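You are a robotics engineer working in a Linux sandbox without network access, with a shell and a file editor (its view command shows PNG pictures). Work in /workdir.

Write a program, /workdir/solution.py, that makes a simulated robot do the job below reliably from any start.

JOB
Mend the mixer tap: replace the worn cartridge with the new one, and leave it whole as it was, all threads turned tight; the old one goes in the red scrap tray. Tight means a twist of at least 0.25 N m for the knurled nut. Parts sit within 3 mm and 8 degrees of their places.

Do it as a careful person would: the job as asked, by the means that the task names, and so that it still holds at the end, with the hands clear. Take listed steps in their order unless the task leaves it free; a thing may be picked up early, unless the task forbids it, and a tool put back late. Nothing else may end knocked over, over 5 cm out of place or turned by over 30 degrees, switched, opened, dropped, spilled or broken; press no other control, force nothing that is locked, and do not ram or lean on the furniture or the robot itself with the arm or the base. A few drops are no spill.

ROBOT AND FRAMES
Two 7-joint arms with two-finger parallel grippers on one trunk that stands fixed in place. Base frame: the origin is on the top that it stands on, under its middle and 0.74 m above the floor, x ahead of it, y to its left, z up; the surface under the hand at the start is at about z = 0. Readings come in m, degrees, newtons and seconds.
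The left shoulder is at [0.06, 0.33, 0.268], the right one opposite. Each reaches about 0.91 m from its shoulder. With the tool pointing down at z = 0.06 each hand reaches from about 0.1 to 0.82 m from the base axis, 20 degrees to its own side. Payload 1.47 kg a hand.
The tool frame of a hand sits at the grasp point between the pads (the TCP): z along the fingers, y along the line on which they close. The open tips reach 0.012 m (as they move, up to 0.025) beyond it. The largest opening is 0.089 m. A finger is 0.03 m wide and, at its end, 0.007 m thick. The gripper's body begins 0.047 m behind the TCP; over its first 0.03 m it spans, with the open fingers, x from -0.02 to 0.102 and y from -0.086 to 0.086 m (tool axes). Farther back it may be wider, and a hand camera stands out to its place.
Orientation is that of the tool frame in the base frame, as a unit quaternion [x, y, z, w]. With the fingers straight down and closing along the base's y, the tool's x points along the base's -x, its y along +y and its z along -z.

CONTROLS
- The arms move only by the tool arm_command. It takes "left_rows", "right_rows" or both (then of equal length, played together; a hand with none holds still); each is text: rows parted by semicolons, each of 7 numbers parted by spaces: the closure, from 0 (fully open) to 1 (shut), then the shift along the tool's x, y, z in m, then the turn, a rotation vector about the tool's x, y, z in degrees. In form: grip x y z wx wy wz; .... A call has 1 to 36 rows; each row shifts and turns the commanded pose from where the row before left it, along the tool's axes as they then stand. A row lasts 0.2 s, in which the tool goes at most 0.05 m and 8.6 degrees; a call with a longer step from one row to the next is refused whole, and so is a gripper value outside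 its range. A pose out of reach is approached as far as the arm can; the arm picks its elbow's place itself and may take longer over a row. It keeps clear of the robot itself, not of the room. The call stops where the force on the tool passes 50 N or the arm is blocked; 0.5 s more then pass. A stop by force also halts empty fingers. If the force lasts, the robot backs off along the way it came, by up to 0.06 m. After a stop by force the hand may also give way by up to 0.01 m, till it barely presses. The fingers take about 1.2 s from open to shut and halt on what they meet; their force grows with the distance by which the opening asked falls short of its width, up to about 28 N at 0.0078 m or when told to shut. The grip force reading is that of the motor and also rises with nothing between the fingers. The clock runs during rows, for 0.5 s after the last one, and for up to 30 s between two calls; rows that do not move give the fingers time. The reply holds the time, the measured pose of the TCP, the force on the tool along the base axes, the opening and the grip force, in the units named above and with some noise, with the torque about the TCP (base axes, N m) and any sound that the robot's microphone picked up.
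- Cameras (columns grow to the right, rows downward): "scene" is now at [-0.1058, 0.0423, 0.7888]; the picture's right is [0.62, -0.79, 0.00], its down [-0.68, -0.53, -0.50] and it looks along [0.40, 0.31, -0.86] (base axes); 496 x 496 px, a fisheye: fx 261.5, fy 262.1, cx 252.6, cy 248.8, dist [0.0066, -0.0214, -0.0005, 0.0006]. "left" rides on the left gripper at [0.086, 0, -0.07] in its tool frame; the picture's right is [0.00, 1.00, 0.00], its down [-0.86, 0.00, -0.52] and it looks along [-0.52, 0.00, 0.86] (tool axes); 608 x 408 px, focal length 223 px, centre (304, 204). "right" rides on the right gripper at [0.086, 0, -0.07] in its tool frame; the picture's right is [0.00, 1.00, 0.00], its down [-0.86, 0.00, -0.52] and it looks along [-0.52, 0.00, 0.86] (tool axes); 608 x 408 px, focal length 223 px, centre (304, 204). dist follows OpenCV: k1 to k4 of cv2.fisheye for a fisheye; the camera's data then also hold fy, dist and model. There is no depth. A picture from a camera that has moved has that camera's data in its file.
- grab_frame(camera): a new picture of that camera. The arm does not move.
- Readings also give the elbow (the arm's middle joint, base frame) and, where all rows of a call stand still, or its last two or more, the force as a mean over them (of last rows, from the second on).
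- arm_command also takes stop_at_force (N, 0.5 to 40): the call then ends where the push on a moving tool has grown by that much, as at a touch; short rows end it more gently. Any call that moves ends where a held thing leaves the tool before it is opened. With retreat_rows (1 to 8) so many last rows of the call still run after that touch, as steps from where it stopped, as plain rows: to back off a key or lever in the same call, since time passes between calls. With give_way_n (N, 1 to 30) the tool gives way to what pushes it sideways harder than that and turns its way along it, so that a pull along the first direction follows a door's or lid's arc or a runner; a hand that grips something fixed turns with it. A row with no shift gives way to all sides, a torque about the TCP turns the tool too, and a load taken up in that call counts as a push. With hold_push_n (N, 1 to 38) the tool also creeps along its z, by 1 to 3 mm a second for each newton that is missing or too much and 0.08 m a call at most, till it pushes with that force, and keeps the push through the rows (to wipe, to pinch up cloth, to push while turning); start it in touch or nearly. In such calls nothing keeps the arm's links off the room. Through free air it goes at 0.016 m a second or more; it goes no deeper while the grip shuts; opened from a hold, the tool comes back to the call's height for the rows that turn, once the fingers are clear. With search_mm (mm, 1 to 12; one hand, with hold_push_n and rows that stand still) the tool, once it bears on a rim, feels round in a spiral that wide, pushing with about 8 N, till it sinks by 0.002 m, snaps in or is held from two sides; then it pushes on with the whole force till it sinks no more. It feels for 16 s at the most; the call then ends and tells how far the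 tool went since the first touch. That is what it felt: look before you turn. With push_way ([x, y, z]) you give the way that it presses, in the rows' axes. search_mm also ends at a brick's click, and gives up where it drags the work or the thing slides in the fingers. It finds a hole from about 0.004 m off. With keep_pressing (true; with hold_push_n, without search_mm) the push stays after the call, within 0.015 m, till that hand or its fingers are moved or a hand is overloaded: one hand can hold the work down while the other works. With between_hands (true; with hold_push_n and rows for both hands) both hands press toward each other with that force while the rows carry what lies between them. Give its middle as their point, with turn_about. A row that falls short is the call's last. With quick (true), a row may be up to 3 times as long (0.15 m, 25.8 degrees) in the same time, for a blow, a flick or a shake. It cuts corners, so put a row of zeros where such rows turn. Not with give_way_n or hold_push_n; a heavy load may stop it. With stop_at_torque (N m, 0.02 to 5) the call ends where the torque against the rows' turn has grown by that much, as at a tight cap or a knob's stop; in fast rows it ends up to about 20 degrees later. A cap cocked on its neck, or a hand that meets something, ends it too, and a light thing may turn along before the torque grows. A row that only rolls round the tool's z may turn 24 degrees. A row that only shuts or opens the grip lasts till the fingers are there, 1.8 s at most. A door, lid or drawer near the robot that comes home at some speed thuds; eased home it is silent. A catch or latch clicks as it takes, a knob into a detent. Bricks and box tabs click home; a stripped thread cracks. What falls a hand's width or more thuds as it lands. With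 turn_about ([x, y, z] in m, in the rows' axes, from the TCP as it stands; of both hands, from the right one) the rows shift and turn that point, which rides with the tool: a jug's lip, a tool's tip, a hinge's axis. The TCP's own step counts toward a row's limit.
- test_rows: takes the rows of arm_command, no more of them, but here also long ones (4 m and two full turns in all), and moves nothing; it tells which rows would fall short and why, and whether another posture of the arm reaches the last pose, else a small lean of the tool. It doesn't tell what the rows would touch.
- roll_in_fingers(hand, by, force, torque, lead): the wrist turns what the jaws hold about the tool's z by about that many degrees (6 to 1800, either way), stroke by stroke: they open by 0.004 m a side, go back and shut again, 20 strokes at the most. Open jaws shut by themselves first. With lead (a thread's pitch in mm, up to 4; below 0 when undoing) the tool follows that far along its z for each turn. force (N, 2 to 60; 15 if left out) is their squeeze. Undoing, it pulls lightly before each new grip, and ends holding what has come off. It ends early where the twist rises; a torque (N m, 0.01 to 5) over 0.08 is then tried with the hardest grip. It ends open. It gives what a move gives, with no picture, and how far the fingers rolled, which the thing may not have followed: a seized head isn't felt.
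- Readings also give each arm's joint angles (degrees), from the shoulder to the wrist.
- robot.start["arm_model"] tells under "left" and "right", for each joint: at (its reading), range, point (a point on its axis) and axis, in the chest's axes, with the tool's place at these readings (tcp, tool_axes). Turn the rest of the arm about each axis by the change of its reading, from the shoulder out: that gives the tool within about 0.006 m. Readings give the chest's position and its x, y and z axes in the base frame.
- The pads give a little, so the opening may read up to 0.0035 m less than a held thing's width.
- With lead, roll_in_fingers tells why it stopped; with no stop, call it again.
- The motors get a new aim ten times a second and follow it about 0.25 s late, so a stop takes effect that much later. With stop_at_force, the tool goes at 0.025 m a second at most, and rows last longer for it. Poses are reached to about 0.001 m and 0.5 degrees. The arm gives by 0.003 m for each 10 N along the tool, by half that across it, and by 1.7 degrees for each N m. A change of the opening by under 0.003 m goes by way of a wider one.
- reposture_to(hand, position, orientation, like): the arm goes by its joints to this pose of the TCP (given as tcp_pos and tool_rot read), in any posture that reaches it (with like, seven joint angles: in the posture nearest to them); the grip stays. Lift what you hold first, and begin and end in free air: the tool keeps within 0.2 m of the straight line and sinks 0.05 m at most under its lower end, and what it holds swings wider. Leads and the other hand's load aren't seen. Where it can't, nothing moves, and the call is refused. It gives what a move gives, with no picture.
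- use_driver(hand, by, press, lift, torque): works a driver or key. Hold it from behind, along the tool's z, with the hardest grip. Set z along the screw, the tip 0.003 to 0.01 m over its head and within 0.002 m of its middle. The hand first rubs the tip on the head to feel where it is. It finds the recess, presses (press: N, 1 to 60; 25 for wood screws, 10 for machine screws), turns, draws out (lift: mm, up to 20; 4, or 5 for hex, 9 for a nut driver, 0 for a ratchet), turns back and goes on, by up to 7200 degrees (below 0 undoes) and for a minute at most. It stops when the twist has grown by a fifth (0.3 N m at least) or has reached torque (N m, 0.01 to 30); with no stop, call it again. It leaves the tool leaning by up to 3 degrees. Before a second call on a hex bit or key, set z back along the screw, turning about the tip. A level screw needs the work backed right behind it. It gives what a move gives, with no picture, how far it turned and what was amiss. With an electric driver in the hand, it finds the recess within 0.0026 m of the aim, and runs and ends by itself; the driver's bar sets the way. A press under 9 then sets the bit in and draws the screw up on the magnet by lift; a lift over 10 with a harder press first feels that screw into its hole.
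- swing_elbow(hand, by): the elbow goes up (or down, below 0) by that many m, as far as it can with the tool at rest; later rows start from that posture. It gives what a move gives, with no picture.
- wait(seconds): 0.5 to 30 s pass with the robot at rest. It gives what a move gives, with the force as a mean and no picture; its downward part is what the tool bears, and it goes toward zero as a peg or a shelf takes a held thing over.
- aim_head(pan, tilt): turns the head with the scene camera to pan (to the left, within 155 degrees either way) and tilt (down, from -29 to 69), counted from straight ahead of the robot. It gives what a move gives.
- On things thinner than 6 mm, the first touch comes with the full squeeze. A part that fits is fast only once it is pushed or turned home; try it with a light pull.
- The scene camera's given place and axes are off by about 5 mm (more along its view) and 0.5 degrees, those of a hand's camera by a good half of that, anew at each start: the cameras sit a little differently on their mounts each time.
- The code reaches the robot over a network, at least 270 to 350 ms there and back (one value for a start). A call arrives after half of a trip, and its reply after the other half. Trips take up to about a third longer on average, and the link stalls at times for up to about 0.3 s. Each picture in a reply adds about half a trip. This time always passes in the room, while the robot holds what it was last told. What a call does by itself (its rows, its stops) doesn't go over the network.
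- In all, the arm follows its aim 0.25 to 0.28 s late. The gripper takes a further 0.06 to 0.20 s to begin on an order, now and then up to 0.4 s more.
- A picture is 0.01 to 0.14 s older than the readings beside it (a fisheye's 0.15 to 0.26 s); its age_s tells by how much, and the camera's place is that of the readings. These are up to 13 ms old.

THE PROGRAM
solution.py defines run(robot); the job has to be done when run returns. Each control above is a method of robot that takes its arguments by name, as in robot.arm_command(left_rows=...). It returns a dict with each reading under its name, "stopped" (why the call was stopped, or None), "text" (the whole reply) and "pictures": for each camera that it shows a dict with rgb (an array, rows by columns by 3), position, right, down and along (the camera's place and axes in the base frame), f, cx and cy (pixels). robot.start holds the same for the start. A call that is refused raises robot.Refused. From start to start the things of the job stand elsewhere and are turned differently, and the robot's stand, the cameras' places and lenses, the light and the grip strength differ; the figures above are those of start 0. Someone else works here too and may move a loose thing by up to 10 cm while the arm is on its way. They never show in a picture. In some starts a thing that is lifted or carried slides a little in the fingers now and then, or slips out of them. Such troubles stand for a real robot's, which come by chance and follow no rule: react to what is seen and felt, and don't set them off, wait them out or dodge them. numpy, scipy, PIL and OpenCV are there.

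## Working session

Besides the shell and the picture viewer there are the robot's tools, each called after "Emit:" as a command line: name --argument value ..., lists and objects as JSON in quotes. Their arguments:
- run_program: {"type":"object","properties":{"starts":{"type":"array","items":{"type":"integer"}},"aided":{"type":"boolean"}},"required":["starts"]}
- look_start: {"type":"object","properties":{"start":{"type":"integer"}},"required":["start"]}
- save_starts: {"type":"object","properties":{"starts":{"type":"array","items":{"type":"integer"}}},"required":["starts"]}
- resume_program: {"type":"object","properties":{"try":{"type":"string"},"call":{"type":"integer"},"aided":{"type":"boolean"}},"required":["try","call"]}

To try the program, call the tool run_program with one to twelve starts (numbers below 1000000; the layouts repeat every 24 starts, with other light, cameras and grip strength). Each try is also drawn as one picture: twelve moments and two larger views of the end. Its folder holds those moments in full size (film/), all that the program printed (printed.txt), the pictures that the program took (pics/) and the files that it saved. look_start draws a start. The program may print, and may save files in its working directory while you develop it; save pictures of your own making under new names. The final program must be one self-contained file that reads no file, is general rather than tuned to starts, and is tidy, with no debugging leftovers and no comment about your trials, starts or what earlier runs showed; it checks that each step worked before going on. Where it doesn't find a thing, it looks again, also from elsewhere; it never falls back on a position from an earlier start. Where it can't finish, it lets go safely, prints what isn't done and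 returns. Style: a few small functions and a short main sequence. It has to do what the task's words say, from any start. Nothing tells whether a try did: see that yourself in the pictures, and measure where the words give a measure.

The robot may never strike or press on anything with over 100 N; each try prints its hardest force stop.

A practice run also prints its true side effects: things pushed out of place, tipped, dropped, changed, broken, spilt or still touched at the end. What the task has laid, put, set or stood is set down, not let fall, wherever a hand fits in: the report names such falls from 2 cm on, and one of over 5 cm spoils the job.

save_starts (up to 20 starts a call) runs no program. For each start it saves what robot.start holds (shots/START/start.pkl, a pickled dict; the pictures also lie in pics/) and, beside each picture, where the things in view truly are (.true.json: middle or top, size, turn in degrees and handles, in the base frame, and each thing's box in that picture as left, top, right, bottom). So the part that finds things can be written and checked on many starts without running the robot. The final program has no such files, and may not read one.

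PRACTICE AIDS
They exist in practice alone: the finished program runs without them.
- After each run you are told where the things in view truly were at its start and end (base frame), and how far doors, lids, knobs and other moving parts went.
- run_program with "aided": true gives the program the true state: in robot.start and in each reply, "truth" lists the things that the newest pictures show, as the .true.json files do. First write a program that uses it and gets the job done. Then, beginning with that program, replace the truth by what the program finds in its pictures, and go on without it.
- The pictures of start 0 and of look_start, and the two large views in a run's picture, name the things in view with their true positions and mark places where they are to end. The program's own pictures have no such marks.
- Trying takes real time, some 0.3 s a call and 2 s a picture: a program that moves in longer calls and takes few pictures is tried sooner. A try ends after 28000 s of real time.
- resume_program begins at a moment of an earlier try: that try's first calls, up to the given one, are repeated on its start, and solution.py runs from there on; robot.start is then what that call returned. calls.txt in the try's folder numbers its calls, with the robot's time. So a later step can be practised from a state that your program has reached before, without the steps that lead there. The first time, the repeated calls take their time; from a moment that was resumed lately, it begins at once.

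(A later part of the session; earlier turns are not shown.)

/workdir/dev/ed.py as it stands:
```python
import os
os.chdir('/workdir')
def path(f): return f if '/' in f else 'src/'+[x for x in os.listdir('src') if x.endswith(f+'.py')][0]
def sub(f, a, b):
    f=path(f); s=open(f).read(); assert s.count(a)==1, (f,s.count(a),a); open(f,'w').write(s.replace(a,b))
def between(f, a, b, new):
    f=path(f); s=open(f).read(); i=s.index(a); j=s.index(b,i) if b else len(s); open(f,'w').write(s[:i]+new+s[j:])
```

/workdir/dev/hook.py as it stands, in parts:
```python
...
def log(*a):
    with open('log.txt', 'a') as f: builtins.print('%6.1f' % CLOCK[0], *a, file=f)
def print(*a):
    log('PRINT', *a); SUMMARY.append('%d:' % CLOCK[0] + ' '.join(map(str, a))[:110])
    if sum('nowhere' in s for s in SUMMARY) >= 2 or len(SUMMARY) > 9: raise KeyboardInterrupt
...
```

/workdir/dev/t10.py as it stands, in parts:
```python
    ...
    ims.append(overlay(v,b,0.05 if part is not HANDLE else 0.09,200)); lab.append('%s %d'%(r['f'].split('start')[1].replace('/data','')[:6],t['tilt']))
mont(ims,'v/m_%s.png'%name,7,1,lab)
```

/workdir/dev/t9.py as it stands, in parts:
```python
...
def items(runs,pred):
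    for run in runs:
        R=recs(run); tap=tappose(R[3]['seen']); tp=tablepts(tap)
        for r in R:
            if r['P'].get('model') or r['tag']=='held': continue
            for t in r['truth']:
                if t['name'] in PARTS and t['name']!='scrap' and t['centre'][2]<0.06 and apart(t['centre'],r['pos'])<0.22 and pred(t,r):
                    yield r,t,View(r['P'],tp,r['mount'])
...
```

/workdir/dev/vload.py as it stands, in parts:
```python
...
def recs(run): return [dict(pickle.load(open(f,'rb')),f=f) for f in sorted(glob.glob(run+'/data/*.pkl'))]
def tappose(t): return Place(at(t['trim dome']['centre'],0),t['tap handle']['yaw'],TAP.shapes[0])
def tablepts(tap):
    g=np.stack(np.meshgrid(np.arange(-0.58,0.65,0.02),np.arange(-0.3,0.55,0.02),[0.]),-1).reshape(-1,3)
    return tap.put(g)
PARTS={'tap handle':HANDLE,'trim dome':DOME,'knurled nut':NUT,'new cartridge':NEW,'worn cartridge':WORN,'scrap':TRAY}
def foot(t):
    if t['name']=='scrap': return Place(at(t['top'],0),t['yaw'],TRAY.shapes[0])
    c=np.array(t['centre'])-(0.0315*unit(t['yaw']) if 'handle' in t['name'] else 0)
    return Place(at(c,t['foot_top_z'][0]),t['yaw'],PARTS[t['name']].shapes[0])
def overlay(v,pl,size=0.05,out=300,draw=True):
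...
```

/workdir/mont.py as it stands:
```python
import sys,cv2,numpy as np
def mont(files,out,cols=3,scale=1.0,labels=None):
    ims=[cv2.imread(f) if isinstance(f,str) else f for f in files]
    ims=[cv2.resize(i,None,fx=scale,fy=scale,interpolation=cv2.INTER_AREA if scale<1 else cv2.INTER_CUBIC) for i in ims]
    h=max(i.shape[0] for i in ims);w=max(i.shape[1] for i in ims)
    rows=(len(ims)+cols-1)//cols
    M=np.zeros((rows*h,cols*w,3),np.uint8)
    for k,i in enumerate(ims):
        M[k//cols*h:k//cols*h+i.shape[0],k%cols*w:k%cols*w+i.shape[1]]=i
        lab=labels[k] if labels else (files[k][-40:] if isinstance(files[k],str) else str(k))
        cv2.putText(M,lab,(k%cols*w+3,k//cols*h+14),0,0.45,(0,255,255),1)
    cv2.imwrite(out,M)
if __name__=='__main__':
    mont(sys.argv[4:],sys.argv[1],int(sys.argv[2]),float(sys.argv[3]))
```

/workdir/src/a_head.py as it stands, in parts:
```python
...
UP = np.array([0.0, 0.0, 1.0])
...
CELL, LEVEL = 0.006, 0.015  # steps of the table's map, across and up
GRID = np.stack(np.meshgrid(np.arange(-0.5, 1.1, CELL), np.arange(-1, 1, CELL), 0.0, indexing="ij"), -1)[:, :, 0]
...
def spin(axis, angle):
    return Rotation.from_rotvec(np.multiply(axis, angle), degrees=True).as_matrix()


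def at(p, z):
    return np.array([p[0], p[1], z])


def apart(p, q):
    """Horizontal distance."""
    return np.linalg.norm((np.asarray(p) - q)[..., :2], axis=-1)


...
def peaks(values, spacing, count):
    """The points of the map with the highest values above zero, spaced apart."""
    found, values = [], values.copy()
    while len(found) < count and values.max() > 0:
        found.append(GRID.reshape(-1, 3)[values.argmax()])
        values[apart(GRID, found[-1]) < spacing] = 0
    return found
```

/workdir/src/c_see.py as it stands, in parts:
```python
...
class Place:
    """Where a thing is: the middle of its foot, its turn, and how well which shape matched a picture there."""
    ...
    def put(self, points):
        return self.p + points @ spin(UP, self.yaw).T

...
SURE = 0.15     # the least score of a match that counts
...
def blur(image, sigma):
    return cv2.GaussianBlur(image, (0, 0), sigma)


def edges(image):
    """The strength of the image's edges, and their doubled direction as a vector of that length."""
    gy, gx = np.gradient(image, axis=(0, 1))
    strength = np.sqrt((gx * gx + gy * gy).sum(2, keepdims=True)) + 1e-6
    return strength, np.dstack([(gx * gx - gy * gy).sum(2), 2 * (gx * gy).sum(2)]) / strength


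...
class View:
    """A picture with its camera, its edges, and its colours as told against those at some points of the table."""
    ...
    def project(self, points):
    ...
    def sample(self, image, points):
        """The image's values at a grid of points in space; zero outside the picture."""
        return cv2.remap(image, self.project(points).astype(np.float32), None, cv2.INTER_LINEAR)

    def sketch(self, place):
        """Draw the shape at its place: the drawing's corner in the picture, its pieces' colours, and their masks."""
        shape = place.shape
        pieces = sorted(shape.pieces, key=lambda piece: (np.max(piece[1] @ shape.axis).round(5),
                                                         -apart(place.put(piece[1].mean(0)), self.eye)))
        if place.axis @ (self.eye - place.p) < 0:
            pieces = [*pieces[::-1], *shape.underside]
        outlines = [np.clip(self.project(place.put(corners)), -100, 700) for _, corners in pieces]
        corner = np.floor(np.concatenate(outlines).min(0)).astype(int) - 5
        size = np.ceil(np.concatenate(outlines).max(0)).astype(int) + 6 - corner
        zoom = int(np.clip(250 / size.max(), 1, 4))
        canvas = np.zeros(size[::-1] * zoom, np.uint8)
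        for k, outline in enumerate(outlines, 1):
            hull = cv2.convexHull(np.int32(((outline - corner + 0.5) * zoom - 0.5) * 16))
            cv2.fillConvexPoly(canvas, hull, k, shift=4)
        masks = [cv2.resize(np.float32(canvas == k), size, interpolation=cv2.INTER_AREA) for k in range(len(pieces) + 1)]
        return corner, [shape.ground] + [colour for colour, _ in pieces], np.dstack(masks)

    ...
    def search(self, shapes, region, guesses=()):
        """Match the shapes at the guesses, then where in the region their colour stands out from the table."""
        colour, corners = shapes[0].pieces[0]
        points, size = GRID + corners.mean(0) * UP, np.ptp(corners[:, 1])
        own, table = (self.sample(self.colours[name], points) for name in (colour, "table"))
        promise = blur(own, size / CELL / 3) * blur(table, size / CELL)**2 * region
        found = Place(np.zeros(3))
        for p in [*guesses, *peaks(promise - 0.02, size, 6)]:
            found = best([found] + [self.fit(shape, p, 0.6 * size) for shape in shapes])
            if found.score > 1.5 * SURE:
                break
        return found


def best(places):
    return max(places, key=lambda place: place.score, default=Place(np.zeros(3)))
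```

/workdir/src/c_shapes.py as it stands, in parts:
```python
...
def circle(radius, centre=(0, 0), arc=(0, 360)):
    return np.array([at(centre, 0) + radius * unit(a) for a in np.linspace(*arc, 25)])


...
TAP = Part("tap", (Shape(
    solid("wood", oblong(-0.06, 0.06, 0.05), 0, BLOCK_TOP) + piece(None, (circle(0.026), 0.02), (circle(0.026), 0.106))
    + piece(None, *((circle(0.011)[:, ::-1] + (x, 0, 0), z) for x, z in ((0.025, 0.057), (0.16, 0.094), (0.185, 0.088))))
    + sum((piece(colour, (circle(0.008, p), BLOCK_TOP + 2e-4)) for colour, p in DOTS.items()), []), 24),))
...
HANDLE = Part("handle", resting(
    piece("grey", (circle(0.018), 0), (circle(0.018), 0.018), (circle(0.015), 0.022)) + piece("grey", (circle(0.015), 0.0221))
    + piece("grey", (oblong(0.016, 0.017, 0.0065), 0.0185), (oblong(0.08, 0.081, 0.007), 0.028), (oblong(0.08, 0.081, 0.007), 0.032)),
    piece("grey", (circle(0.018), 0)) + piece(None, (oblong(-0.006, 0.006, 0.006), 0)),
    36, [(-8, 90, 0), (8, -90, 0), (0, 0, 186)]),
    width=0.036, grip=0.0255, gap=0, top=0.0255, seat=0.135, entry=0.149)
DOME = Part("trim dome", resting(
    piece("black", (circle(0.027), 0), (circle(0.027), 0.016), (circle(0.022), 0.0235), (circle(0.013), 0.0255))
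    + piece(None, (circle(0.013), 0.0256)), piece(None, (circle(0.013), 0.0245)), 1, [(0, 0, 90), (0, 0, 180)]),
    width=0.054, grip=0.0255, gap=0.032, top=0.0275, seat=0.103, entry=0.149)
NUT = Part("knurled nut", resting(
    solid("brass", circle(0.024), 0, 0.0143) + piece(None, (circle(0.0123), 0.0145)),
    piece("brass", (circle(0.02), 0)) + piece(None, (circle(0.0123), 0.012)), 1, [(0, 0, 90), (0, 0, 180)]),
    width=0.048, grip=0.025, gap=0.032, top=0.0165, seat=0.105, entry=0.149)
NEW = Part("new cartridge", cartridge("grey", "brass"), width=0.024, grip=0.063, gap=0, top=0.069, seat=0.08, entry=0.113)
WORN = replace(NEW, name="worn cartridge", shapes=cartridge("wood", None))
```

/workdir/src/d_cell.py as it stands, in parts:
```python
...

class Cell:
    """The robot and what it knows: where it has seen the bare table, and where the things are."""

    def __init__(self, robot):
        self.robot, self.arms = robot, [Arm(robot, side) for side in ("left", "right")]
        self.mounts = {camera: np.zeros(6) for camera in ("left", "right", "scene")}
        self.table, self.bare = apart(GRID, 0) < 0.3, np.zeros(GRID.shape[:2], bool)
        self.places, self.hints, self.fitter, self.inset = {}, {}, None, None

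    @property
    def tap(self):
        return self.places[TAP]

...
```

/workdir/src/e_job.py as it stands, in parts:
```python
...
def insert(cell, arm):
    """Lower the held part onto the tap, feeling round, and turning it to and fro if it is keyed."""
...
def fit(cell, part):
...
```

```bash
cd /workdir; cat dev/t9.py; grep -h -B1 "SEARCH handle" runs/023_start5/log.txt runs/023_start10/log.txt runs/023_start0/log.txt runs/023_start12/log.txt | grep -v '^--' | awk '/LOOK/{n=$3;next}{print n,$0}' | cut -c1-120 | awk '$6>0.12' | head -90
```

```text
import sys; sys.path.insert(0,'/workdir/dev')
from vload import *
# crops of toppled parts
def items(runs,pred):
    for run in runs:
        R=recs(run); tap=tappose(R[3]['seen']); tp=tablepts(tap)
        for r in R:
            if r['P'].get('model') or r['tag']=='held': continue
            for t in r['truth']:
                if t['name'] in PARTS and t['name']!='scrap' and t['centre'][2]<0.06 and apart(t['centre'],r['pos'])<0.22 and pred(t,r):
                    yield r,t,View(r['P'],tp,r['mount'])
if __name__=='__main__':
    ims=[];lab=[]
    for r,t,v in items(['runs/022_start11','runs/022_start17'],lambda t,r:t['tilt']>20 and PARTS[t['name']].name==r['part'] and r['tag'] in('peek','approach')):
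        ims.append(overlay(v,Place(np.array(t['centre'])-[0,0,.02]),0.06,170,False)); lab.append('%s %d'%(r['f'].split('start')[1].replace('/data','')[:6],t['tilt']))
    print(len(ims)); mont(ims,'v/m.png',9,1,lab)
33  330.6 SEARCH handle score 0.45 shape 0 at [ 0.2668 -0.4116  0.    ] err [-0.8  0.6] yaw 0.4
34  330.6 SEARCH handle score 0.47 shape 0 at [ 0.2666 -0.4112  0.    ] err [-1.1  0.9] yaw 0.1
37  384.3 SEARCH handle score 0.35 shape 1 at [ 0.3069 -0.3963  0.    ] err [-2.1  5.4] yaw 0.4 tilt 90
38  389.2 SEARCH handle score 0.41 shape 1 at [ 0.3073 -0.396   0.    ] err [-1.8  5.7] yaw -0.2 tilt 90
39  417.9 SEARCH handle score 0.45 shape 3 at [ 0.3155 -0.4288  0.    ] err [-1.5 -1.1] yaw -179.2 tilt 174
40  422.6 SEARCH handle score 0.45 shape 3 at [ 0.3154 -0.4289  0.    ] err [-1.7 -1.2] yaw -179.9 tilt 174
43  475.2 SEARCH handle score 0.28 shape 2 at [ 0.2947 -0.3928  0.    ] err [ 2.4 -4.1] yaw 0.2 tilt 90
44  503.5 SEARCH handle score 0.24 shape 0 at [ 0.3166 -0.4272  0.    ] err [ 2.8 -4.2] yaw 11.8 tilt 90
47  533.7 SEARCH handle score 0.31 shape 2 at [ 0.3174 -0.4273  0.    ] err [ 3.5 -4.3] yaw 1.1 tilt 90
48  560.2 SEARCH handle score 0.36 shape 2 at [ 0.3399 -0.457   0.    ] err [ 3.4 -4.2] yaw 0.7 tilt 90
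49  586.6 SEARCH handle score 0.27 shape 2 at [ 0.3656 -0.4858  0.    ] err [ 4.2 -2.9] yaw -4.3 tilt 90
50  610.0 SEARCH handle score 0.33 shape 2 at [ 0.4011 -0.5149  0.    ] err [ 3.9 -2.1] yaw 0.6 tilt 90
51  633.6 SEARCH handle score 0.30 shape 2 at [ 0.4473 -0.5241  0.    ] err [5.7 0.4] yaw 1.5 tilt 90
52  659.7 SEARCH handle score 0.28 shape 2 at [ 0.4944 -0.5149  0.    ] err [6.1 1.6] yaw 1.2 tilt 90
53  686.8 SEARCH handle score 0.29 shape 2 at [ 0.533  -0.4839  0.    ] err [3.8 4.1] yaw 1.7 tilt 90
54  714.5 SEARCH handle score 0.29 shape 2 at [ 0.5518 -0.44    0.    ] err [0.9 6. ] yaw 1.0 tilt 90
55  737.6 SEARCH handle score 0.24 shape 2 at [ 0.5579 -0.4045  0.    ] err [0.7 3.9] yaw -2.3 tilt 90
56  759.9 SEARCH handle score 0.22 shape 2 at [ 0.2952 -0.5552  0.    ] err [-268.3 -184.7] yaw 8.7 tilt 90
57  778.4 SEARCH handle score 0.21 shape 2 at [ 0.3373 -0.1822  0.    ] err [-226.2  188.2] yaw 89.0 tilt 90
58  796.2 SEARCH handle score 0.23 shape 2 at [ 0.0292 -0.1979  0.    ] err [-534.3  172.6] yaw -15.7 tilt 90
59  805.0 SEARCH handle score 0.29 shape 1 at [ 0.4458 -0.4055  0.    ] err [-117.6  -35. ] yaw -25.7 tilt 90
60  817.8 SEARCH handle score 0.34 shape 2 at [ 0.5611 -0.3649  0.    ] err [-2.4  5.5] yaw 0.6 tilt 90
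61  828.7 SEARCH handle score 0.24 shape 2 at [ 0.5622 -0.3649  0.    ] err [-1.3  5.5] yaw 1.5 tilt 90
62  854.2 SEARCH handle score 0.24 shape 2 at [ 0.2922 -0.5472  0.    ] err [-253.5 -218.9] yaw -21.7 tilt 90
63  860.8 SEARCH handle score 0.20 shape 1 at [ 0.3301 -0.2579  0.    ] err [-215.6   70.4] yaw -111.4 tilt 90
64  877.8 SEARCH handle score 0.20 shape 1 at [ 0.1007 -0.1288  0.    ] err [-445.   199.5] yaw -53.9 tilt 90
65  894.8 SEARCH handle score 0.25 shape 1 at [ 0.4314 -0.4101  0.    ] err [-114.3  -81.8] yaw -56.7 tilt 90
66  908.7 SEARCH handle score 0.17 shape 2 at [ 0.3299 -0.2716  0.    ] err [-215.9   56.7] yaw 99.2 tilt 90
67  923.9 SEARCH handle score 0.19 shape 3 at [ 0.1953 -0.0508  0.    ] err [-350.4  277.5] yaw 104.9 tilt 90
68  940.6 SEARCH handle score 0.21 shape 1 at [0.0067 0.0676 0.    ] err [-539.   395.9] yaw -62.0 tilt 90
69  963.0 SEARCH handle score 0.23 shape 1 at [ 0.0472 -0.114   0.    ] err [-498.5  214.4] yaw 28.9 tilt 90
70  974.1 SEARCH handle score 0.25 shape 1 at [ 0.4302 -0.41    0.    ] err [-115.5  -81.7] yaw -57.0 tilt 90
71  988.0 SEARCH handle score 0.17 shape 1 at [ 0.4927 -0.3681  0.    ] err [-53.  -39.8] yaw -163.9 tilt 90
72 1023.5 SEARCH handle score 0.26 shape 1 at [ 0.3387 -0.1948  0.    ] err [-207.   133.5] yaw -73.6 tilt 90
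73 1039.7 SEARCH handle score 0.22 shape 1 at [ 0.2163 -0.0001  0.    ] err [-329.5  328.2] yaw -84.8 tilt 90
74 1059.5 SEARCH handle score 0.24 shape 1 at [0.0207 0.2389 0.    ] err [-525.   567.2] yaw -65.8 tilt 90
75 1068.1 SEARCH handle score 0.22 shape 1 at [-0.0546  0.0571  0.    ] err [-600.3  385.5] yaw -16.1 tilt 90
76 1089.6 SEARCH handle score 0.19 shape 1 at [ 0.3692 -0.3111  0.    ] err [-176.5   17.2] yaw -81.1 tilt 90
77 1126.7 SEARCH handle score 0.22 shape 3 at [ 0.1907 -0.0464  0.    ] err [-355.   281.9] yaw 103.9 tilt 90
78 1148.3 SEARCH handle score 0.16 shape 1 at [-0.0576 -0.0119  0.    ] err [-603.3  316.4] yaw -32.0 tilt 90
79 1173.3 SEARCH handle score 0.27 shape 2 at [ 0.5416 -0.3243  0.    ] err [-4.1  4. ] yaw 0.8 tilt 90
80 1209.3 SEARCH handle score 0.25 shape 2 at [ 0.249  -0.4785  0.    ] err [-272.1 -182. ] yaw -38.9 tilt 90
81 1216.5 SEARCH handle score 0.13 shape 2 at [ 0.0963 -0.2937  0.    ] err [-424.7    2.8] yaw -93.6 tilt 90
82 1234.0 SEARCH handle score 0.19 shape 1 at [ 0.369 -0.311  0.   ] err [-152.1  -14.4] yaw -90.2 tilt 90
83 1276.5 SEARCH handle score 0.21 shape 3 at [ 0.1906 -0.0461  0.    ] err [-330.4  250.5] yaw 93.2 tilt 90
84 1299.1 SEARCH handle score 0.16 shape 1 at [-0.0579 -0.0131  0.    ] err [-578.9  283.4] yaw -43.3 tilt 90
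85 1321.9 SEARCH handle score 0.22 shape 2 at [ 0.18   -0.3743  0.    ] err [-341.   -77.8] yaw -56.4 tilt 90
86 1339.3 SEARCH handle score 0.18 shape 2 at [ 0.1408 -0.1686  0.    ] err [-380.3  127.9] yaw -113.0 tilt 90
87 1358.5 SEARCH handle score 0.27 shape 2 at [ 0.4549 -0.4015  0.    ] err [ -66.2 -105. ] yaw -100.8 tilt 90
88 1370.9 SEARCH handle score 0.19 shape 2 at [ 0.2395 -0.547   0.    ] err [-281.6 -250.5] yaw -21.4 tilt 90
89 1386.3 SEARCH handle score 0.14 shape 2 at [ 0.3294 -0.1856  0.    ] err [-191.7  110.9] yaw 46.1 tilt 90
90 1403.7 SEARCH handle score 0.14 shape 2 at [ 0.3126 -0.6768  0.    ] err [-208.5 -380.3] yaw 44.8 tilt 90
91 1421.8 SEARCH handle score 0.20 shape 2 at [ 0.3135 -0.2676  0.    ] err [-207.5   28.9] yaw 73.2 tilt 90
92 1436.9 SEARCH handle score 0.21 shape 1 at [ 0.0917 -0.1332  0.    ] err [-429.4  163.3] yaw -60.8 tilt 90
93 1453.9 SEARCH handle score 0.27 shape 1 at [ 0.4335 -0.4101  0.    ] err [ -87.6 -113.6] yaw -67.4 tilt 90
94 1467.5 SEARCH handle score 0.16 shape 2 at [ 0.3204 -0.2831  0.    ] err [-200.6   13.4] yaw 86.1 tilt 90
95 1482.7 SEARCH handle score 0.19 shape 3 at [ 0.1954 -0.0498  0.    ] err [-325.7  246.7] yaw 91.4 tilt 90
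96 1498.8 SEARCH handle score 0.21 shape 3 at [ 0.1907 -0.0462  0.    ] err [-330.3  250.3] yaw 92.9 tilt 90
97 1519.3 SEARCH handle score 0.14 shape 1 at [ 0.1081 -0.352   0.    ] err [-412.9  -55.5] yaw 20.8 tilt 90
98 1542.3 SEARCH handle score 0.21 shape 2 at [ 0.3263 -0.2741  0.    ] err [-194.8   22.4] yaw 92.3 tilt 90
99 1556.1 SEARCH handle score 0.19 shape 3 at [ 0.1954 -0.051   0.    ] err [-325.7  245.5] yaw 93.6 tilt 90
100 1572.5 SEARCH handle score 0.20 shape 1 at [0.0064 0.0695 0.    ] err [-514.7  366.1] yaw -73.9 tilt 90
101 1594.9 SEARCH handle score 0.23 shape 1 at [ 0.0461 -0.1138  0.    ] err [-475.   182.7] yaw 17.0 tilt 90
102 1606.1 SEARCH handle score 0.24 shape 1 at [ 0.4294 -0.4087  0.    ] err [ -91.7 -112.2] yaw -66.8 tilt 90
103 1618.8 SEARCH handle score 0.17 shape 2 at [ 0.3295 -0.271   0.    ] err [-191.5   25.5] yaw 88.6 tilt 90
104 1632.5 SEARCH handle score 0.19 shape 3 at [ 0.1951 -0.0511  0.    ] err [-325.9  245.4] yaw 94.8 tilt 90
105 1648.3 SEARCH handle score 0.21 shape 2 at [-0.0654  0.1285  0.    ] err [-586.4  425. ] yaw 95.4 tilt 90
106 1668.2 SEARCH handle score 0.13 shape 2 at [ 0.3109 -0.6761  0.    ] err [-210.1 -379.6] yaw 44.8 tilt 90
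107 1687.3 SEARCH handle score 0.21 shape 2 at [ 0.3148 -0.2685  0.    ] err [-206.3   28. ] yaw 73.2 tilt 90
108 1700.6 SEARCH handle score 0.21 shape 1 at [ 0.0916 -0.1326  0.    ] err [-429.5  164. ] yaw -63.9 tilt 90
109 1715.5 SEARCH handle score 0.21 shape 3 at [ 0.1908 -0.0459  0.    ] err [-330.2  250.6] yaw 92.9 tilt 90
110 1733.8 SEARCH handle score 0.14 shape 2 at [ 0.3371 -0.325   0.    ] err [-183.9  -28.5] yaw -96.4 tilt 90
111 1757.7 SEARCH handle score 0.22 shape 2 at [ 0.1793 -0.3781  0.    ] err [-341.7  -81.6] yaw -56.8 tilt 90
112 1774.4 SEARCH handle score 0.20 shape 2 at [ 0.3496 -0.6689  0.    ] err [-171.4 -372.4] yaw 57.3 tilt 90
113 1789.5 SEARCH handle score 0.21 shape 2 at [ 0.2834 -0.3331  0.    ] err [-237.7  -36.6] yaw -102.4 tilt 90
114 1801.0 SEARCH handle score 0.21 shape 1 at [ 0.1026 -0.1479  0.    ] err [-418.4  148.7] yaw -79.6 tilt 90
115 1814.8 SEARCH handle score 0.23 shape 1 at [ 0.4378 -0.3768  0.    ] err [-83.3 -80.3] yaw -86.4 tilt 90
116 1825.4 SEARCH handle score 0.18 shape 2 at [ 0.2281 -0.537   0.    ] err [-292.9 -240.5] yaw -18.3 tilt 90
117 1838.9 SEARCH handle score 0.13 shape 2 at [ 0.136  -0.1675  0.    ] err [-385.1  129. ] yaw -103.0 tilt 90
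118 1853.6 SEARCH handle score 0.15 shape 2 at [ 0.3131 -0.6769  0.    ] err [-207.9 -380.4] yaw 45.4 tilt 90
119 1870.7 SEARCH handle score 0.22 shape 2 at [ 0.3167 -0.2714  0.    ] err [-204.3   25.1] yaw 72.6 tilt 90
120 1885.7 SEARCH handle score 0.19 shape 1 at [ 0.0921 -0.1327  0.    ] err [-429.   163.8] yaw -67.1 tilt 90
121 1902.2 SEARCH handle score 0.27 shape 1 at [ 0.4325 -0.4098  0.    ] err [ -88.5 -113.3] yaw -66.4 tilt 90
122 1913.2 SEARCH handle score 0.17 shape 2 at [ 0.3276 -0.2698  0.    ] err [-193.4   26.7] yaw 89.5 tilt 90
123 1928.8 SEARCH handle score 0.22 shape 3 at [ 0.1903 -0.0464  0.    ] err [-330.7  250.1] yaw 92.6 tilt 90
124 1947.5 SEARCH handle score 0.14 shape 1 at [ 0.1083 -0.3518  0.    ] err [-412.8  -55.3] yaw 20.4 tilt 90
125 1970.7 SEARCH handle score 0.21 shape 2 at [ 0.1797 -0.3784  0.    ] err [-341.3  -81.9] yaw -55.2 tilt 90
126 1988.7 SEARCH handle score 0.20 shape 2 at [ 0.3485 -0.6664  0.    ] err [-172.6 -369.8] yaw 52.9 tilt 90
127 2008.3 SEARCH handle score 0.21 shape 1 at [ 0.2891 -0.3326  0.    ] err [-232.   -36.1] yaw -97.7 tilt 90
128 2021.2 SEARCH handle score 0.21 shape 1 at [ 0.106  -0.1458  0.    ] err [-415.   150.7] yaw -75.2 tilt 90
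```

```bash
cd /workdir; cat dev/vload.py; python3 - <<'E'
import sys; sys.path.insert(0,'/workdir/dev')
from vload import *
R=recs('runs/023_start5'); tap=tappose(R[3]['seen']); tp=tablepts(tap)
ims=[];lab=[]
for n,p in (56,(0.2952,-0.5552)),(58,(0.0292,-0.1979)),(59,(0.4458,-0.4055)),(60,(0.5611,-0.3649)),(72,(0.3387,-0.1948)),(74,(0.0207,0.2389)):
    r=[r for r in R if '/%03d_'%n in r['f']][0]; v=View(r['P'],tp,r['mount'])
    b=best(v.fit(s,at(p,0),0.01) for s in HANDLE.shapes)
    im=r['P']['rgb'].copy()
    for c,k in b.shape.pieces:
        cv2.polylines(im,[cv2.convexHull(np.int32(v.project(b.put(k))))],True,(0,255,0),1)
    ims+= [im,np.uint8(np.dstack([v.colours['grey'],v.colours['table']*.6,v.colours['black']])*255)]; lab+=['%d %.2f'%(n,b.score),'']
mont(ims,'v/m.png',4,0.75,lab)
E
```

```text
import sys,pickle,glob,os,json,time
sys.path.insert(0,'/workdir'); sys.path.insert(0,'/workdir/dev')
from mont import mont
for f in ('a_head','c_see','c_shapes','b_arm','d_cell','e_job'): exec(open('/workdir/src/%s.py'%f).read())
np.set_printoptions(suppress=True, linewidth=200, precision=4)
def recs(run): return [dict(pickle.load(open(f,'rb')),f=f) for f in sorted(glob.glob(run+'/data/*.pkl'))]
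def tappose(t): return Place(at(t['trim dome']['centre'],0),t['tap handle']['yaw'],TAP.shapes[0])
def tablepts(tap):
    g=np.stack(np.meshgrid(np.arange(-0.58,0.65,0.02),np.arange(-0.3,0.55,0.02),[0.]),-1).reshape(-1,3)
    return tap.put(g)
PARTS={'tap handle':HANDLE,'trim dome':DOME,'knurled nut':NUT,'new cartridge':NEW,'worn cartridge':WORN,'scrap':TRAY}
def foot(t):
    if t['name']=='scrap': return Place(at(t['top'],0),t['yaw'],TRAY.shapes[0])
    c=np.array(t['centre'])-(0.0315*unit(t['yaw']) if 'handle' in t['name'] else 0)
    return Place(at(c,t['foot_top_z'][0]),t['yaw'],PARTS[t['name']].shapes[0])
def overlay(v,pl,size=0.05,out=300,draw=True):
    u=v.project(pl.p+[0,0,0.02]); d=np.linalg.norm(pl.p-v.eye); w=size*v.picture['f']/d; s=out/(2*w)
    M=np.array([[s,0,out/2-s*u[0]],[0,s,out/2-s*u[1]]])
    im=cv2.warpAffine(v.picture['rgb'][:,:,::-1],M,(out,out),flags=cv2.INTER_CUBIC)
    im=np.clip(im*(min(3,220/(1+np.percentile(im,98)))),0,255).astype(np.uint8)
    if draw and pl.shape:
        pieces = sorted((pl.put(c) for _, c in pl.shape.pieces), key=lambda c: (c[:, 2].max(), -np.linalg.norm(c.mean(0) - v.eye)))
        cv=np.zeros((out,out),np.uint8)
        for k,c in enumerate(pieces,1): cv2.fillConvexPoly(cv,cv2.convexHull(np.int32(np.clip(v.project(c)*s+M[:,2],-2000,2000)*16)),k,shift=4)
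        e=(cv!=np.roll(cv,1,0))|(cv!=np.roll(cv,1,1)); yy,xx=np.mgrid[:out,:out]
        im[e&((xx+yy)%4<2)]=(0,255,0)
    return im
def dotpos(v,tap,colour):
    return v.fit(Shape(piece(colour,(circle(0.008),0.02)),1,'wood'),tap.put(DOTS[colour]),0.008)
_M={}
def true_mount(run,side):
    fn=f'{run}/mount_{side}.npy'
    if os.path.exists(fn): return np.load(fn)
    R=recs(run); tap=tappose(R[2]['seen']); tp=tablepts(tap); obs=[]
    for r in R:
        if r['P'].get('model') or r['side']!=side: continue
        v=View(r['P'],tp,np.zeros(6))
        for c in DOTS:
            X=tap.put(DOTS[c]+0.02*UP); u=v.project(X)
            if not(20<u[0]<588 and 20<u[1]<380): continue
            q=dotpos(v,tap,c)
            if q.score>0.3: obs.append((v,X,v.project(q.p+0.02*UP),q.score))
    def res(x):
        o=[x/[.003,.003,.005,.006,.006,.006]*0.2]
        for v,X,u,_ in obs: v.remount(x); o.append(v.project(X)-u)
        return np.concatenate(o)
    s=least_squares(res,np.zeros(6),loss='soft_l1',f_scale=0.4,x_scale=1e-3)
    np.save(fn,s.x); return s.x
```

View /workdir/v/m.png

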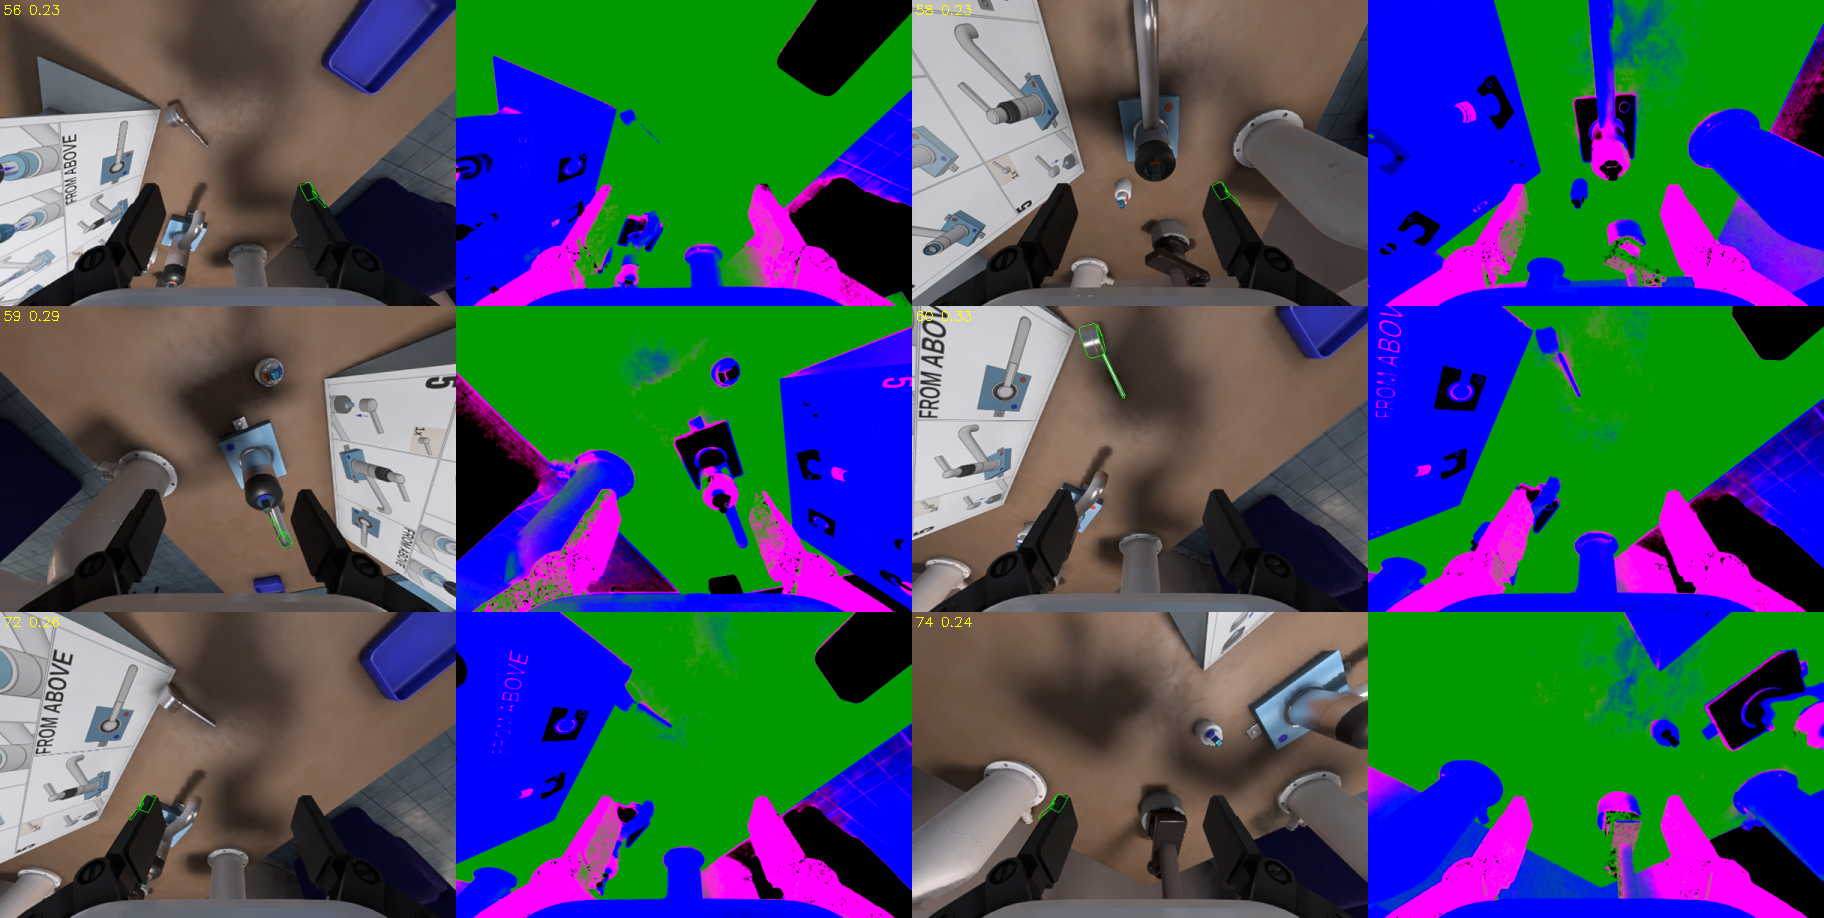

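```bash
cd /workdir; mkdir -p dev/old/v23; cp src/* dev/old/v23/; python3 - <<'E'
import sys; sys.path.insert(0,'dev')
from ed import *
sub('see','''    def sketch(self, place):''','''    def blank(self, corners):
        """Blank out what the convex piece with these corners covers."""
        outline = cv2.convexHull(np.int32(np.clip(self.project(corners), -1000, 1600)))
        for image in self.edges, *self.colours.values():
            cv2.polylines(cv2.fillConvexPoly(image, outline, 0), [outline], True, 0, 7)

    def sketch(self, place):''')
between('see','''        own, table = (self.sample''','''            found = best([found]''','''        own, table = (self.sample(self.colours[name], points) for name in (colour, "table"))
        own = cv2.morphologyEx(own, cv2.MORPH_TOPHAT, np.ones((int(1.6 * size / CELL),) * 2))
        promise = blur(own, size / CELL / 3) * blur(table, size / CELL) * region
        found = Place(np.zeros(3))
        for p in [*guesses, *peaks(promise - 0.02, size, 5)]:
''')
sub('cell','''

class Cell:''','''FINGER = np.array([*product((-0.016, 0.016), (0.044, 0.052), [0.014]), *product((-0.02, 0.02), (0.035, 0.086), [-0.047])])


class Cell:''')
E
cat > dev/t11.py <<'E'
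import sys; sys.path.insert(0,'/workdir/dev')
from vload import *
run=sys.argv[1]; lo,hi=int(sys.argv[2]),int(sys.argv[3]); step=int(sys.argv[4]) if len(sys.argv)>4 else 1
R=recs(run); tap=tappose(R[3]['seen']); tp=tablepts(tap)
loc=(GRID-tap.p)@spin(UP,tap.yaw); table=(loc[...,0]>-0.61)&(loc[...,0]<0.67)&(loc[...,1]>-0.32)&(loc[...,1]<0.57)
for f,rad in ((0,0,0),0.08),((0.06,0.33,0),0.06),((0.06,-0.33,0),0.06): table&=apart(GRID,f)>rad
ims=[];lab=[]
for r in R[lo:hi:step]:
    if r['tag']!='peek': continue
    part=[p for p in (*PARTS.values(),TAP) if p.name==r['part']][0]
    if part is TAP: continue
    v=View(r['P'],tp,r['mount']); t0=time.time()
    for s in -1,1: v.blank(r['pos']+FINGER*(1,s,1)@r['rot'].T)
    known=[tap]+[foot(t) for n,t in r['seen'].items() if n in PARTS and PARTS[n] is not part and t.get('tilt',0)<20]
    for pl in known:
        for c,k in pl.shape.pieces:
            if c not in('wood','red'): v.blank(pl.put(k))
    b=v.search(part.shapes,table&(apart(GRID,r['pos'])<0.35))
    t=[t for n,t in r['seen'].items() if PARTS.get(n) is part][0]; c=t.get('centre',t.get('top')); e=apart(b.p,c)
    u=v.project(np.array(c)); vis=(np.abs(u-[304,204])<[290,190]).all() and apart(c,r['pos'])<0.35
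    kind='hit' if e<0.05 and b.score>SURE else 'FALSE' if b.score>SURE else 'miss' if vis else '-'
    print(r['f'][-12:-9],part.name[:4],'%.2f'%b.score,kind,'%.0fs'%(time.time()-t0),end=' | ')
    if kind in('FALSE','miss'):
        im=r['P']['rgb'][:,:,::-1].copy(); im[v.edges[...,0]==0]//=3
        if b.shape:
            for _,k in b.shape.pieces: cv2.polylines(im,[cv2.convexHull(np.int32(v.project(b.put(k))))],True,(0,255,0),1)
        cv2.circle(im,tuple(np.int32(np.clip(u,-99,999))),25,(0,255,255),1); ims.append(im); lab.append('%s %s %.2f'%(r['f'][-12:-9],kind,b.score))
if ims: mont(ims[:16],'v/m_%s.png'%run[-2:],4,0.7,lab)
E
(python3 dev/t11.py runs/023_start5 54 100 > /tmp/a.txt 2>&1 &) ; python3 dev/t11.py runs/023_start10 40 80; sleep 45; echo; cat /tmp/a.txt
```

```text
041 hand 0.23 hit 2s | 042 hand 0.29 hit 2s | 043 hand 0.22 hit 9s | 044 hand 0.04 - 10s | 045 hand 0.14 - 9s | 046 hand 0.17 FALSE 10s | 047 hand 0.17 FALSE 10s | 048 hand 0.08 - 11s | 049 hand 0.18 FALSE 12s | 050 hand 0.08 - 11s | 051 hand 0.15 - 7s | 052 hand 0.11 - 8s | 053 hand 0.08 - 10s | 054 hand 0.13 - 9s | 055 hand 0.11 - 8s | 056 hand 0.12 - 10s | 057 hand 0.09 - 10s | 058 hand 0.09 - 9s | 059 hand 0.16 FALSE 9s | 062 trim 0.44 hit 0s | 063 trim 0.44 hit 0s | 066 trim 0.33 hit 0s | 067 trim 0.35 hit 0s | 070 trim 0.34 hit 0s | 071 trim 0.33 hit 0s | 074 trim 0.37 hit 0s | 077 trim 0.37 hit 0s | 080 trim 0.32 hit 0s | 
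```

```bash
sleep 60; cat /tmp/a.txt
```

```text
(no output)
```

View /workdir/v/m_10.png

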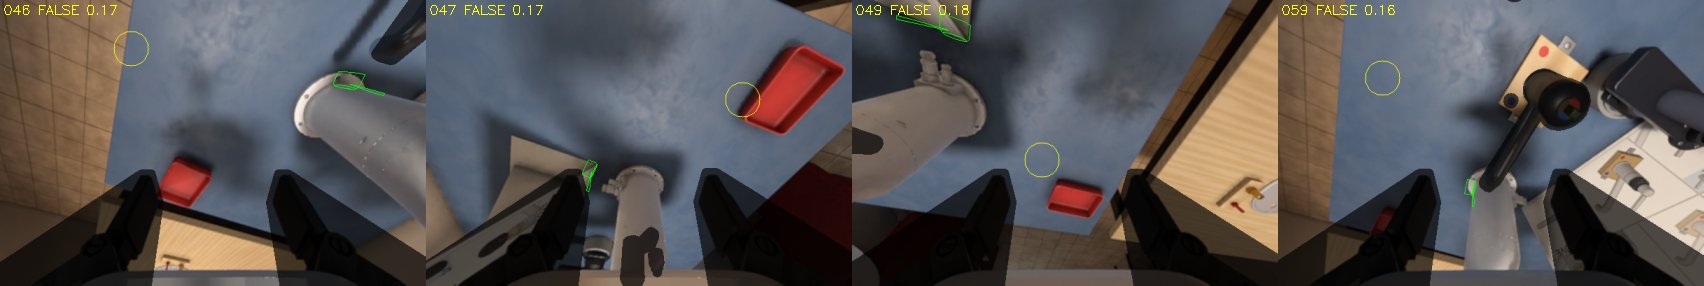

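```bash
sleep 100; cat /tmp/a.txt
```

```text
(no output)
```

```bash
sleep 30; cat /tmp/a.txt; ps aux | grep t11 | head -3
```

```text
agent     5234  0.0  0.0   4320  2688 ?        S    00:09   0:00 grep t11
```

```bash
sleep 45; cat /tmp/a.txt; ps aux | grep t11 | head -1
```

```text
055 hand 0.27 hit 2s | 056 hand 0.21 hit 11s | 057 hand 0.19 hit 10s | 058 hand 0.14 - 10s | 059 hand 0.18 FALSE 9s | 060 hand 0.33 hit 3s | 061 hand 0.24 hit 2s | 062 hand 0.16 FALSE 10s | 063 hand 0.25 hit 6s | 064 hand 0.15 FALSE 11s | 065 hand 0.15 - 12s | 066 hand 0.16 hit 10s | 067 hand 0.15 - 11s | 068 hand 0.13 - 10s | 069 hand 0.19 FALSE 8s | 070 hand 0.15 - 11s | 071 hand 0.17 hit 9s | 072 hand 0.26 hit 8s | 073 hand 0.15 - 9s | 074 hand 0.14 - 13s | 075 hand 0.16 FALSE 11s | 076 hand 0.14 - 13s | 077 hand 0.15 - 13s | 078 hand 0.16 FALSE 13s | 079 hand 0.18 hit 11s | 080 hand 0.17 FALSE 11s | 081 hand 0.17 hit 13s | 082 hand 0.17 hit 13s | 083 hand 0.17 FALSE 14s | 084 hand 0.16 FALSE 12s | 085 hand 0.20 FALSE 11s | 086 hand 0.15 FALSE 10s | 087 hand 0.18 FALSE 12s | 088 hand 0.24 hit 5s | 089 hand 0.17 hit 11s | 090 hand 0.05 - 14s | 091 hand 0.11 miss 12s | 092 hand 0.14 - 13s | 093 hand 0.14 - 13s | 094 hand 0.23 hit 6s | 095 hand 0.14 - 13s | 096 hand 0.14 miss 11s | 097 hand 0.15 FALSE 10s | 098 hand 0.14 miss 8s | 099 hand 0.15 FALSE 12s | 100 hand 0.15 FALSE 12s | agent     5254  0.0  0.0   4320  2656 ?        S    00:10   0:00 grep t11
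```

View /workdir/v/m_t5.png

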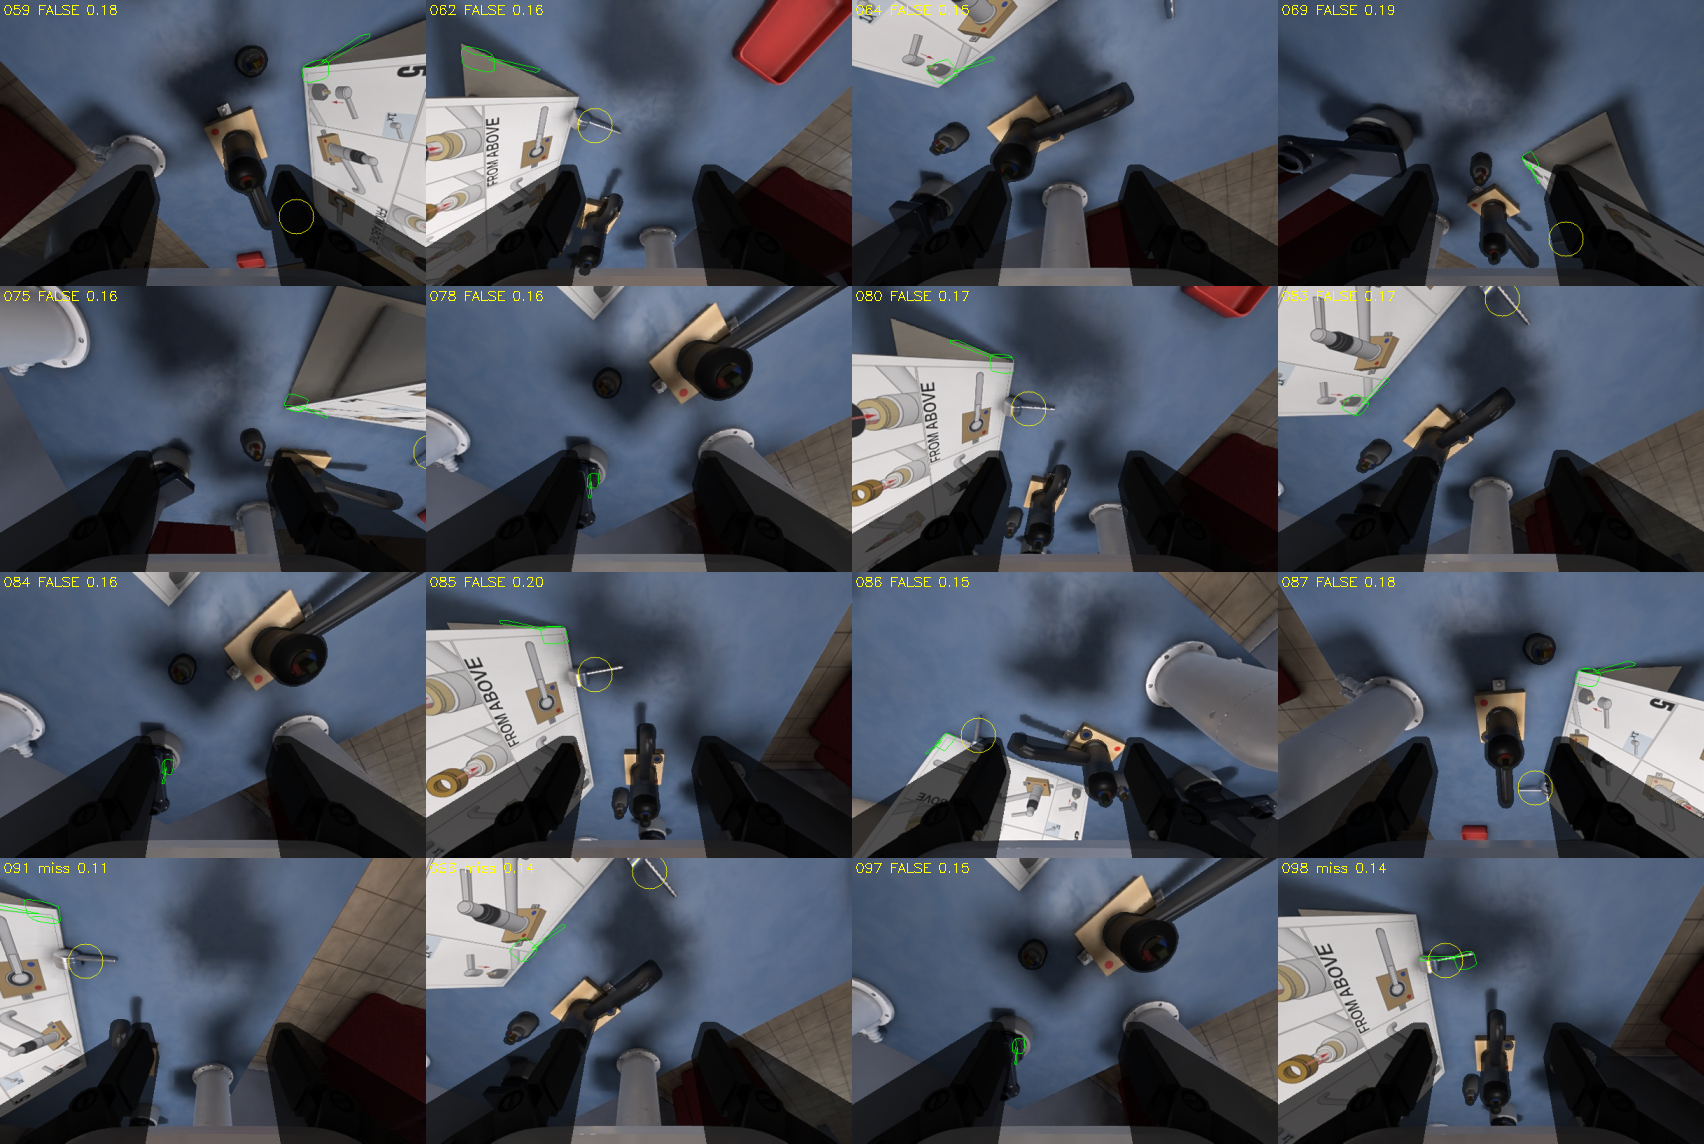

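```bash
cd /workdir; python3 - <<'E'
import glob,re,collections,numpy as np
d=collections.defaultdict(list)
for f in glob.glob('runs/02[0-3]_start*/log.txt'):
    tag=''
    for l in open(f):
        if ' LOOK ' in l: tag=l.split()[-1]
        m=re.search(r'SEARCH (.*) score ([\d.]+) shape (\w+) at .* err \[ *(\S+) +(\S+) *\]',l)
        if m and np.hypot(float(m[4]),float(m[5].rstrip(']')))<15 and tag!='survey': d[m[1],m[3]].append(float(m[2]))
for k in sorted(d): print(k,len(d[k]),np.sort(d[k])[:6],np.median(d[k]))
E
```

```text
('handle', '0') 28 [0.18 0.24 0.25 0.26 0.27 0.28] 0.4
('handle', '1') 11 [0.19 0.23 0.25 0.25 0.29 0.31] 0.31
('handle', '2') 76 [0.22 0.23 0.23 0.23 0.24 0.24] 0.33
('handle', '3') 9 [0.26 0.42 0.43 0.43 0.44 0.44] 0.44
('knurled nut', '0') 35 [0.08 0.17 0.21 0.22 0.24 0.25] 0.42
('knurled nut', '1') 11 [0.18 0.19 0.2  0.2  0.21 0.22] 0.22
('knurled nut', '2') 1 [0.2] 0.2
('new cartridge', '0') 46 [0.21 0.22 0.23 0.24 0.26 0.27] 0.33
('new cartridge', '1') 8 [0.37 0.39 0.43 0.44 0.45 0.46] 0.445
('scrap tray', '0') 10 [0.33 0.34 0.35 0.35 0.37 0.44] 0.405
('tap', '0') 12 [0.14 0.2  0.21 0.23 0.23 0.24] 0.245
('trim dome', '0') 29 [0.28 0.29 0.3  0.35 0.36 0.37] 0.45
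('trim dome', '1') 27 [0.26 0.28 0.28 0.31 0.32 0.33] 0.37
('trim dome', '2') 5 [0.37 0.39 0.39 0.46 0.47] 0.39
('worn cartridge', '0') 5 [0.25 0.35 0.36 0.36 0.43] 0.36
```

```bash
cd /workdir; cat > dev/t12.py <<'E'
import sys; sys.path.insert(0,'/workdir/dev')
from vload import *
# false positives: all true things blanked
run=sys.argv[1]; lo,hi,step=map(int,sys.argv[2:5])
R=recs(run); tap=tappose(R[3]['seen']); tp=tablepts(tap)
loc=(GRID-tap.p)@spin(UP,tap.yaw); table=(loc[...,0]>-0.61)&(loc[...,0]<0.67)&(loc[...,1]>-0.32)&(loc[...,1]<0.57)
for f,rad in ((0,0,0),0.08),((0.06,0.33,0),0.06),((0.06,-0.33,0),0.06): table&=apart(GRID,f)>rad
out={p:[] for p in (NEW,WORN,DOME,NUT)}; ims=[];lab=[]
for r in R[lo:hi:step]:
    if r['tag']!='peek': continue
    v=View(r['P'],tp,r['mount'])
    for s in -1,1: v.blank(r['pos']+FINGER*(1,s,1)@r['rot'].T)
    known=[tap]+[foot(t) for n,t in r['seen'].items() if n in PARTS and t.get('tilt',0)<20]
    for pl in known:
        for c,k in pl.shape.pieces:
            if c not in('wood','red'): v.blank(pl.put(k))
    for part in out:
        b=v.search(part.shapes,table&(apart(GRID,r['pos'])<0.35)); out[part].append(round(b.score,2))
        if b.score>SURE: ims.append(overlay(v,b,0.12,200)); lab.append('%s %.2f'%(part.name[:4],b.score))
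for p in out: print(p.name,sorted(out[p])[::-1][:10])
if ims: mont(ims[:27],'v/m_%s.png'%run[-2:],9,1,lab)
E
(python3 dev/t12.py runs/023_start5 54 80 2 > /tmp/a.txt 2>&1 &) ; python3 dev/t12.py runs/023_start10 42 60 1; sleep 5; cat /tmp/a.txt
```

```text
new cartridge [0.12, 0.06, 0.06, 0.06, 0.06, 0.05, 0.05, 0.05, 0.04, 0.03]
worn cartridge [0.27, 0.24, 0.22, 0.21, 0.21, 0.19, 0.19, 0.18, 0.18, 0.16]
trim dome [0.11, 0.11, 0.07, 0.07, 0.07, 0.07, 0.07, 0.06, 0.06, 0.05]
knurled nut [0.0, 0.0, 0.0, 0.0, 0.0, 0.0, 0.0, 0.0, 0.0, 0.0]
new cartridge [0.1, 0.09, 0.09, 0.07, 0.07, 0.06, 0.06, 0.06, 0.05, 0.05]
worn cartridge [0.25, 0.25, 0.23, 0.23, 0.21, 0.15, 0.14, 0.14, 0.14, 0.14]
trim dome [0.2, 0.16, 0.16, 0.14, 0.08, 0.08, 0.07, 0.07, 0.06, 0.05]
knurled nut [0.0, 0.0, 0.0, 0.0, 0.0, 0.0, 0.0, 0.0, 0.0, 0.0]
```

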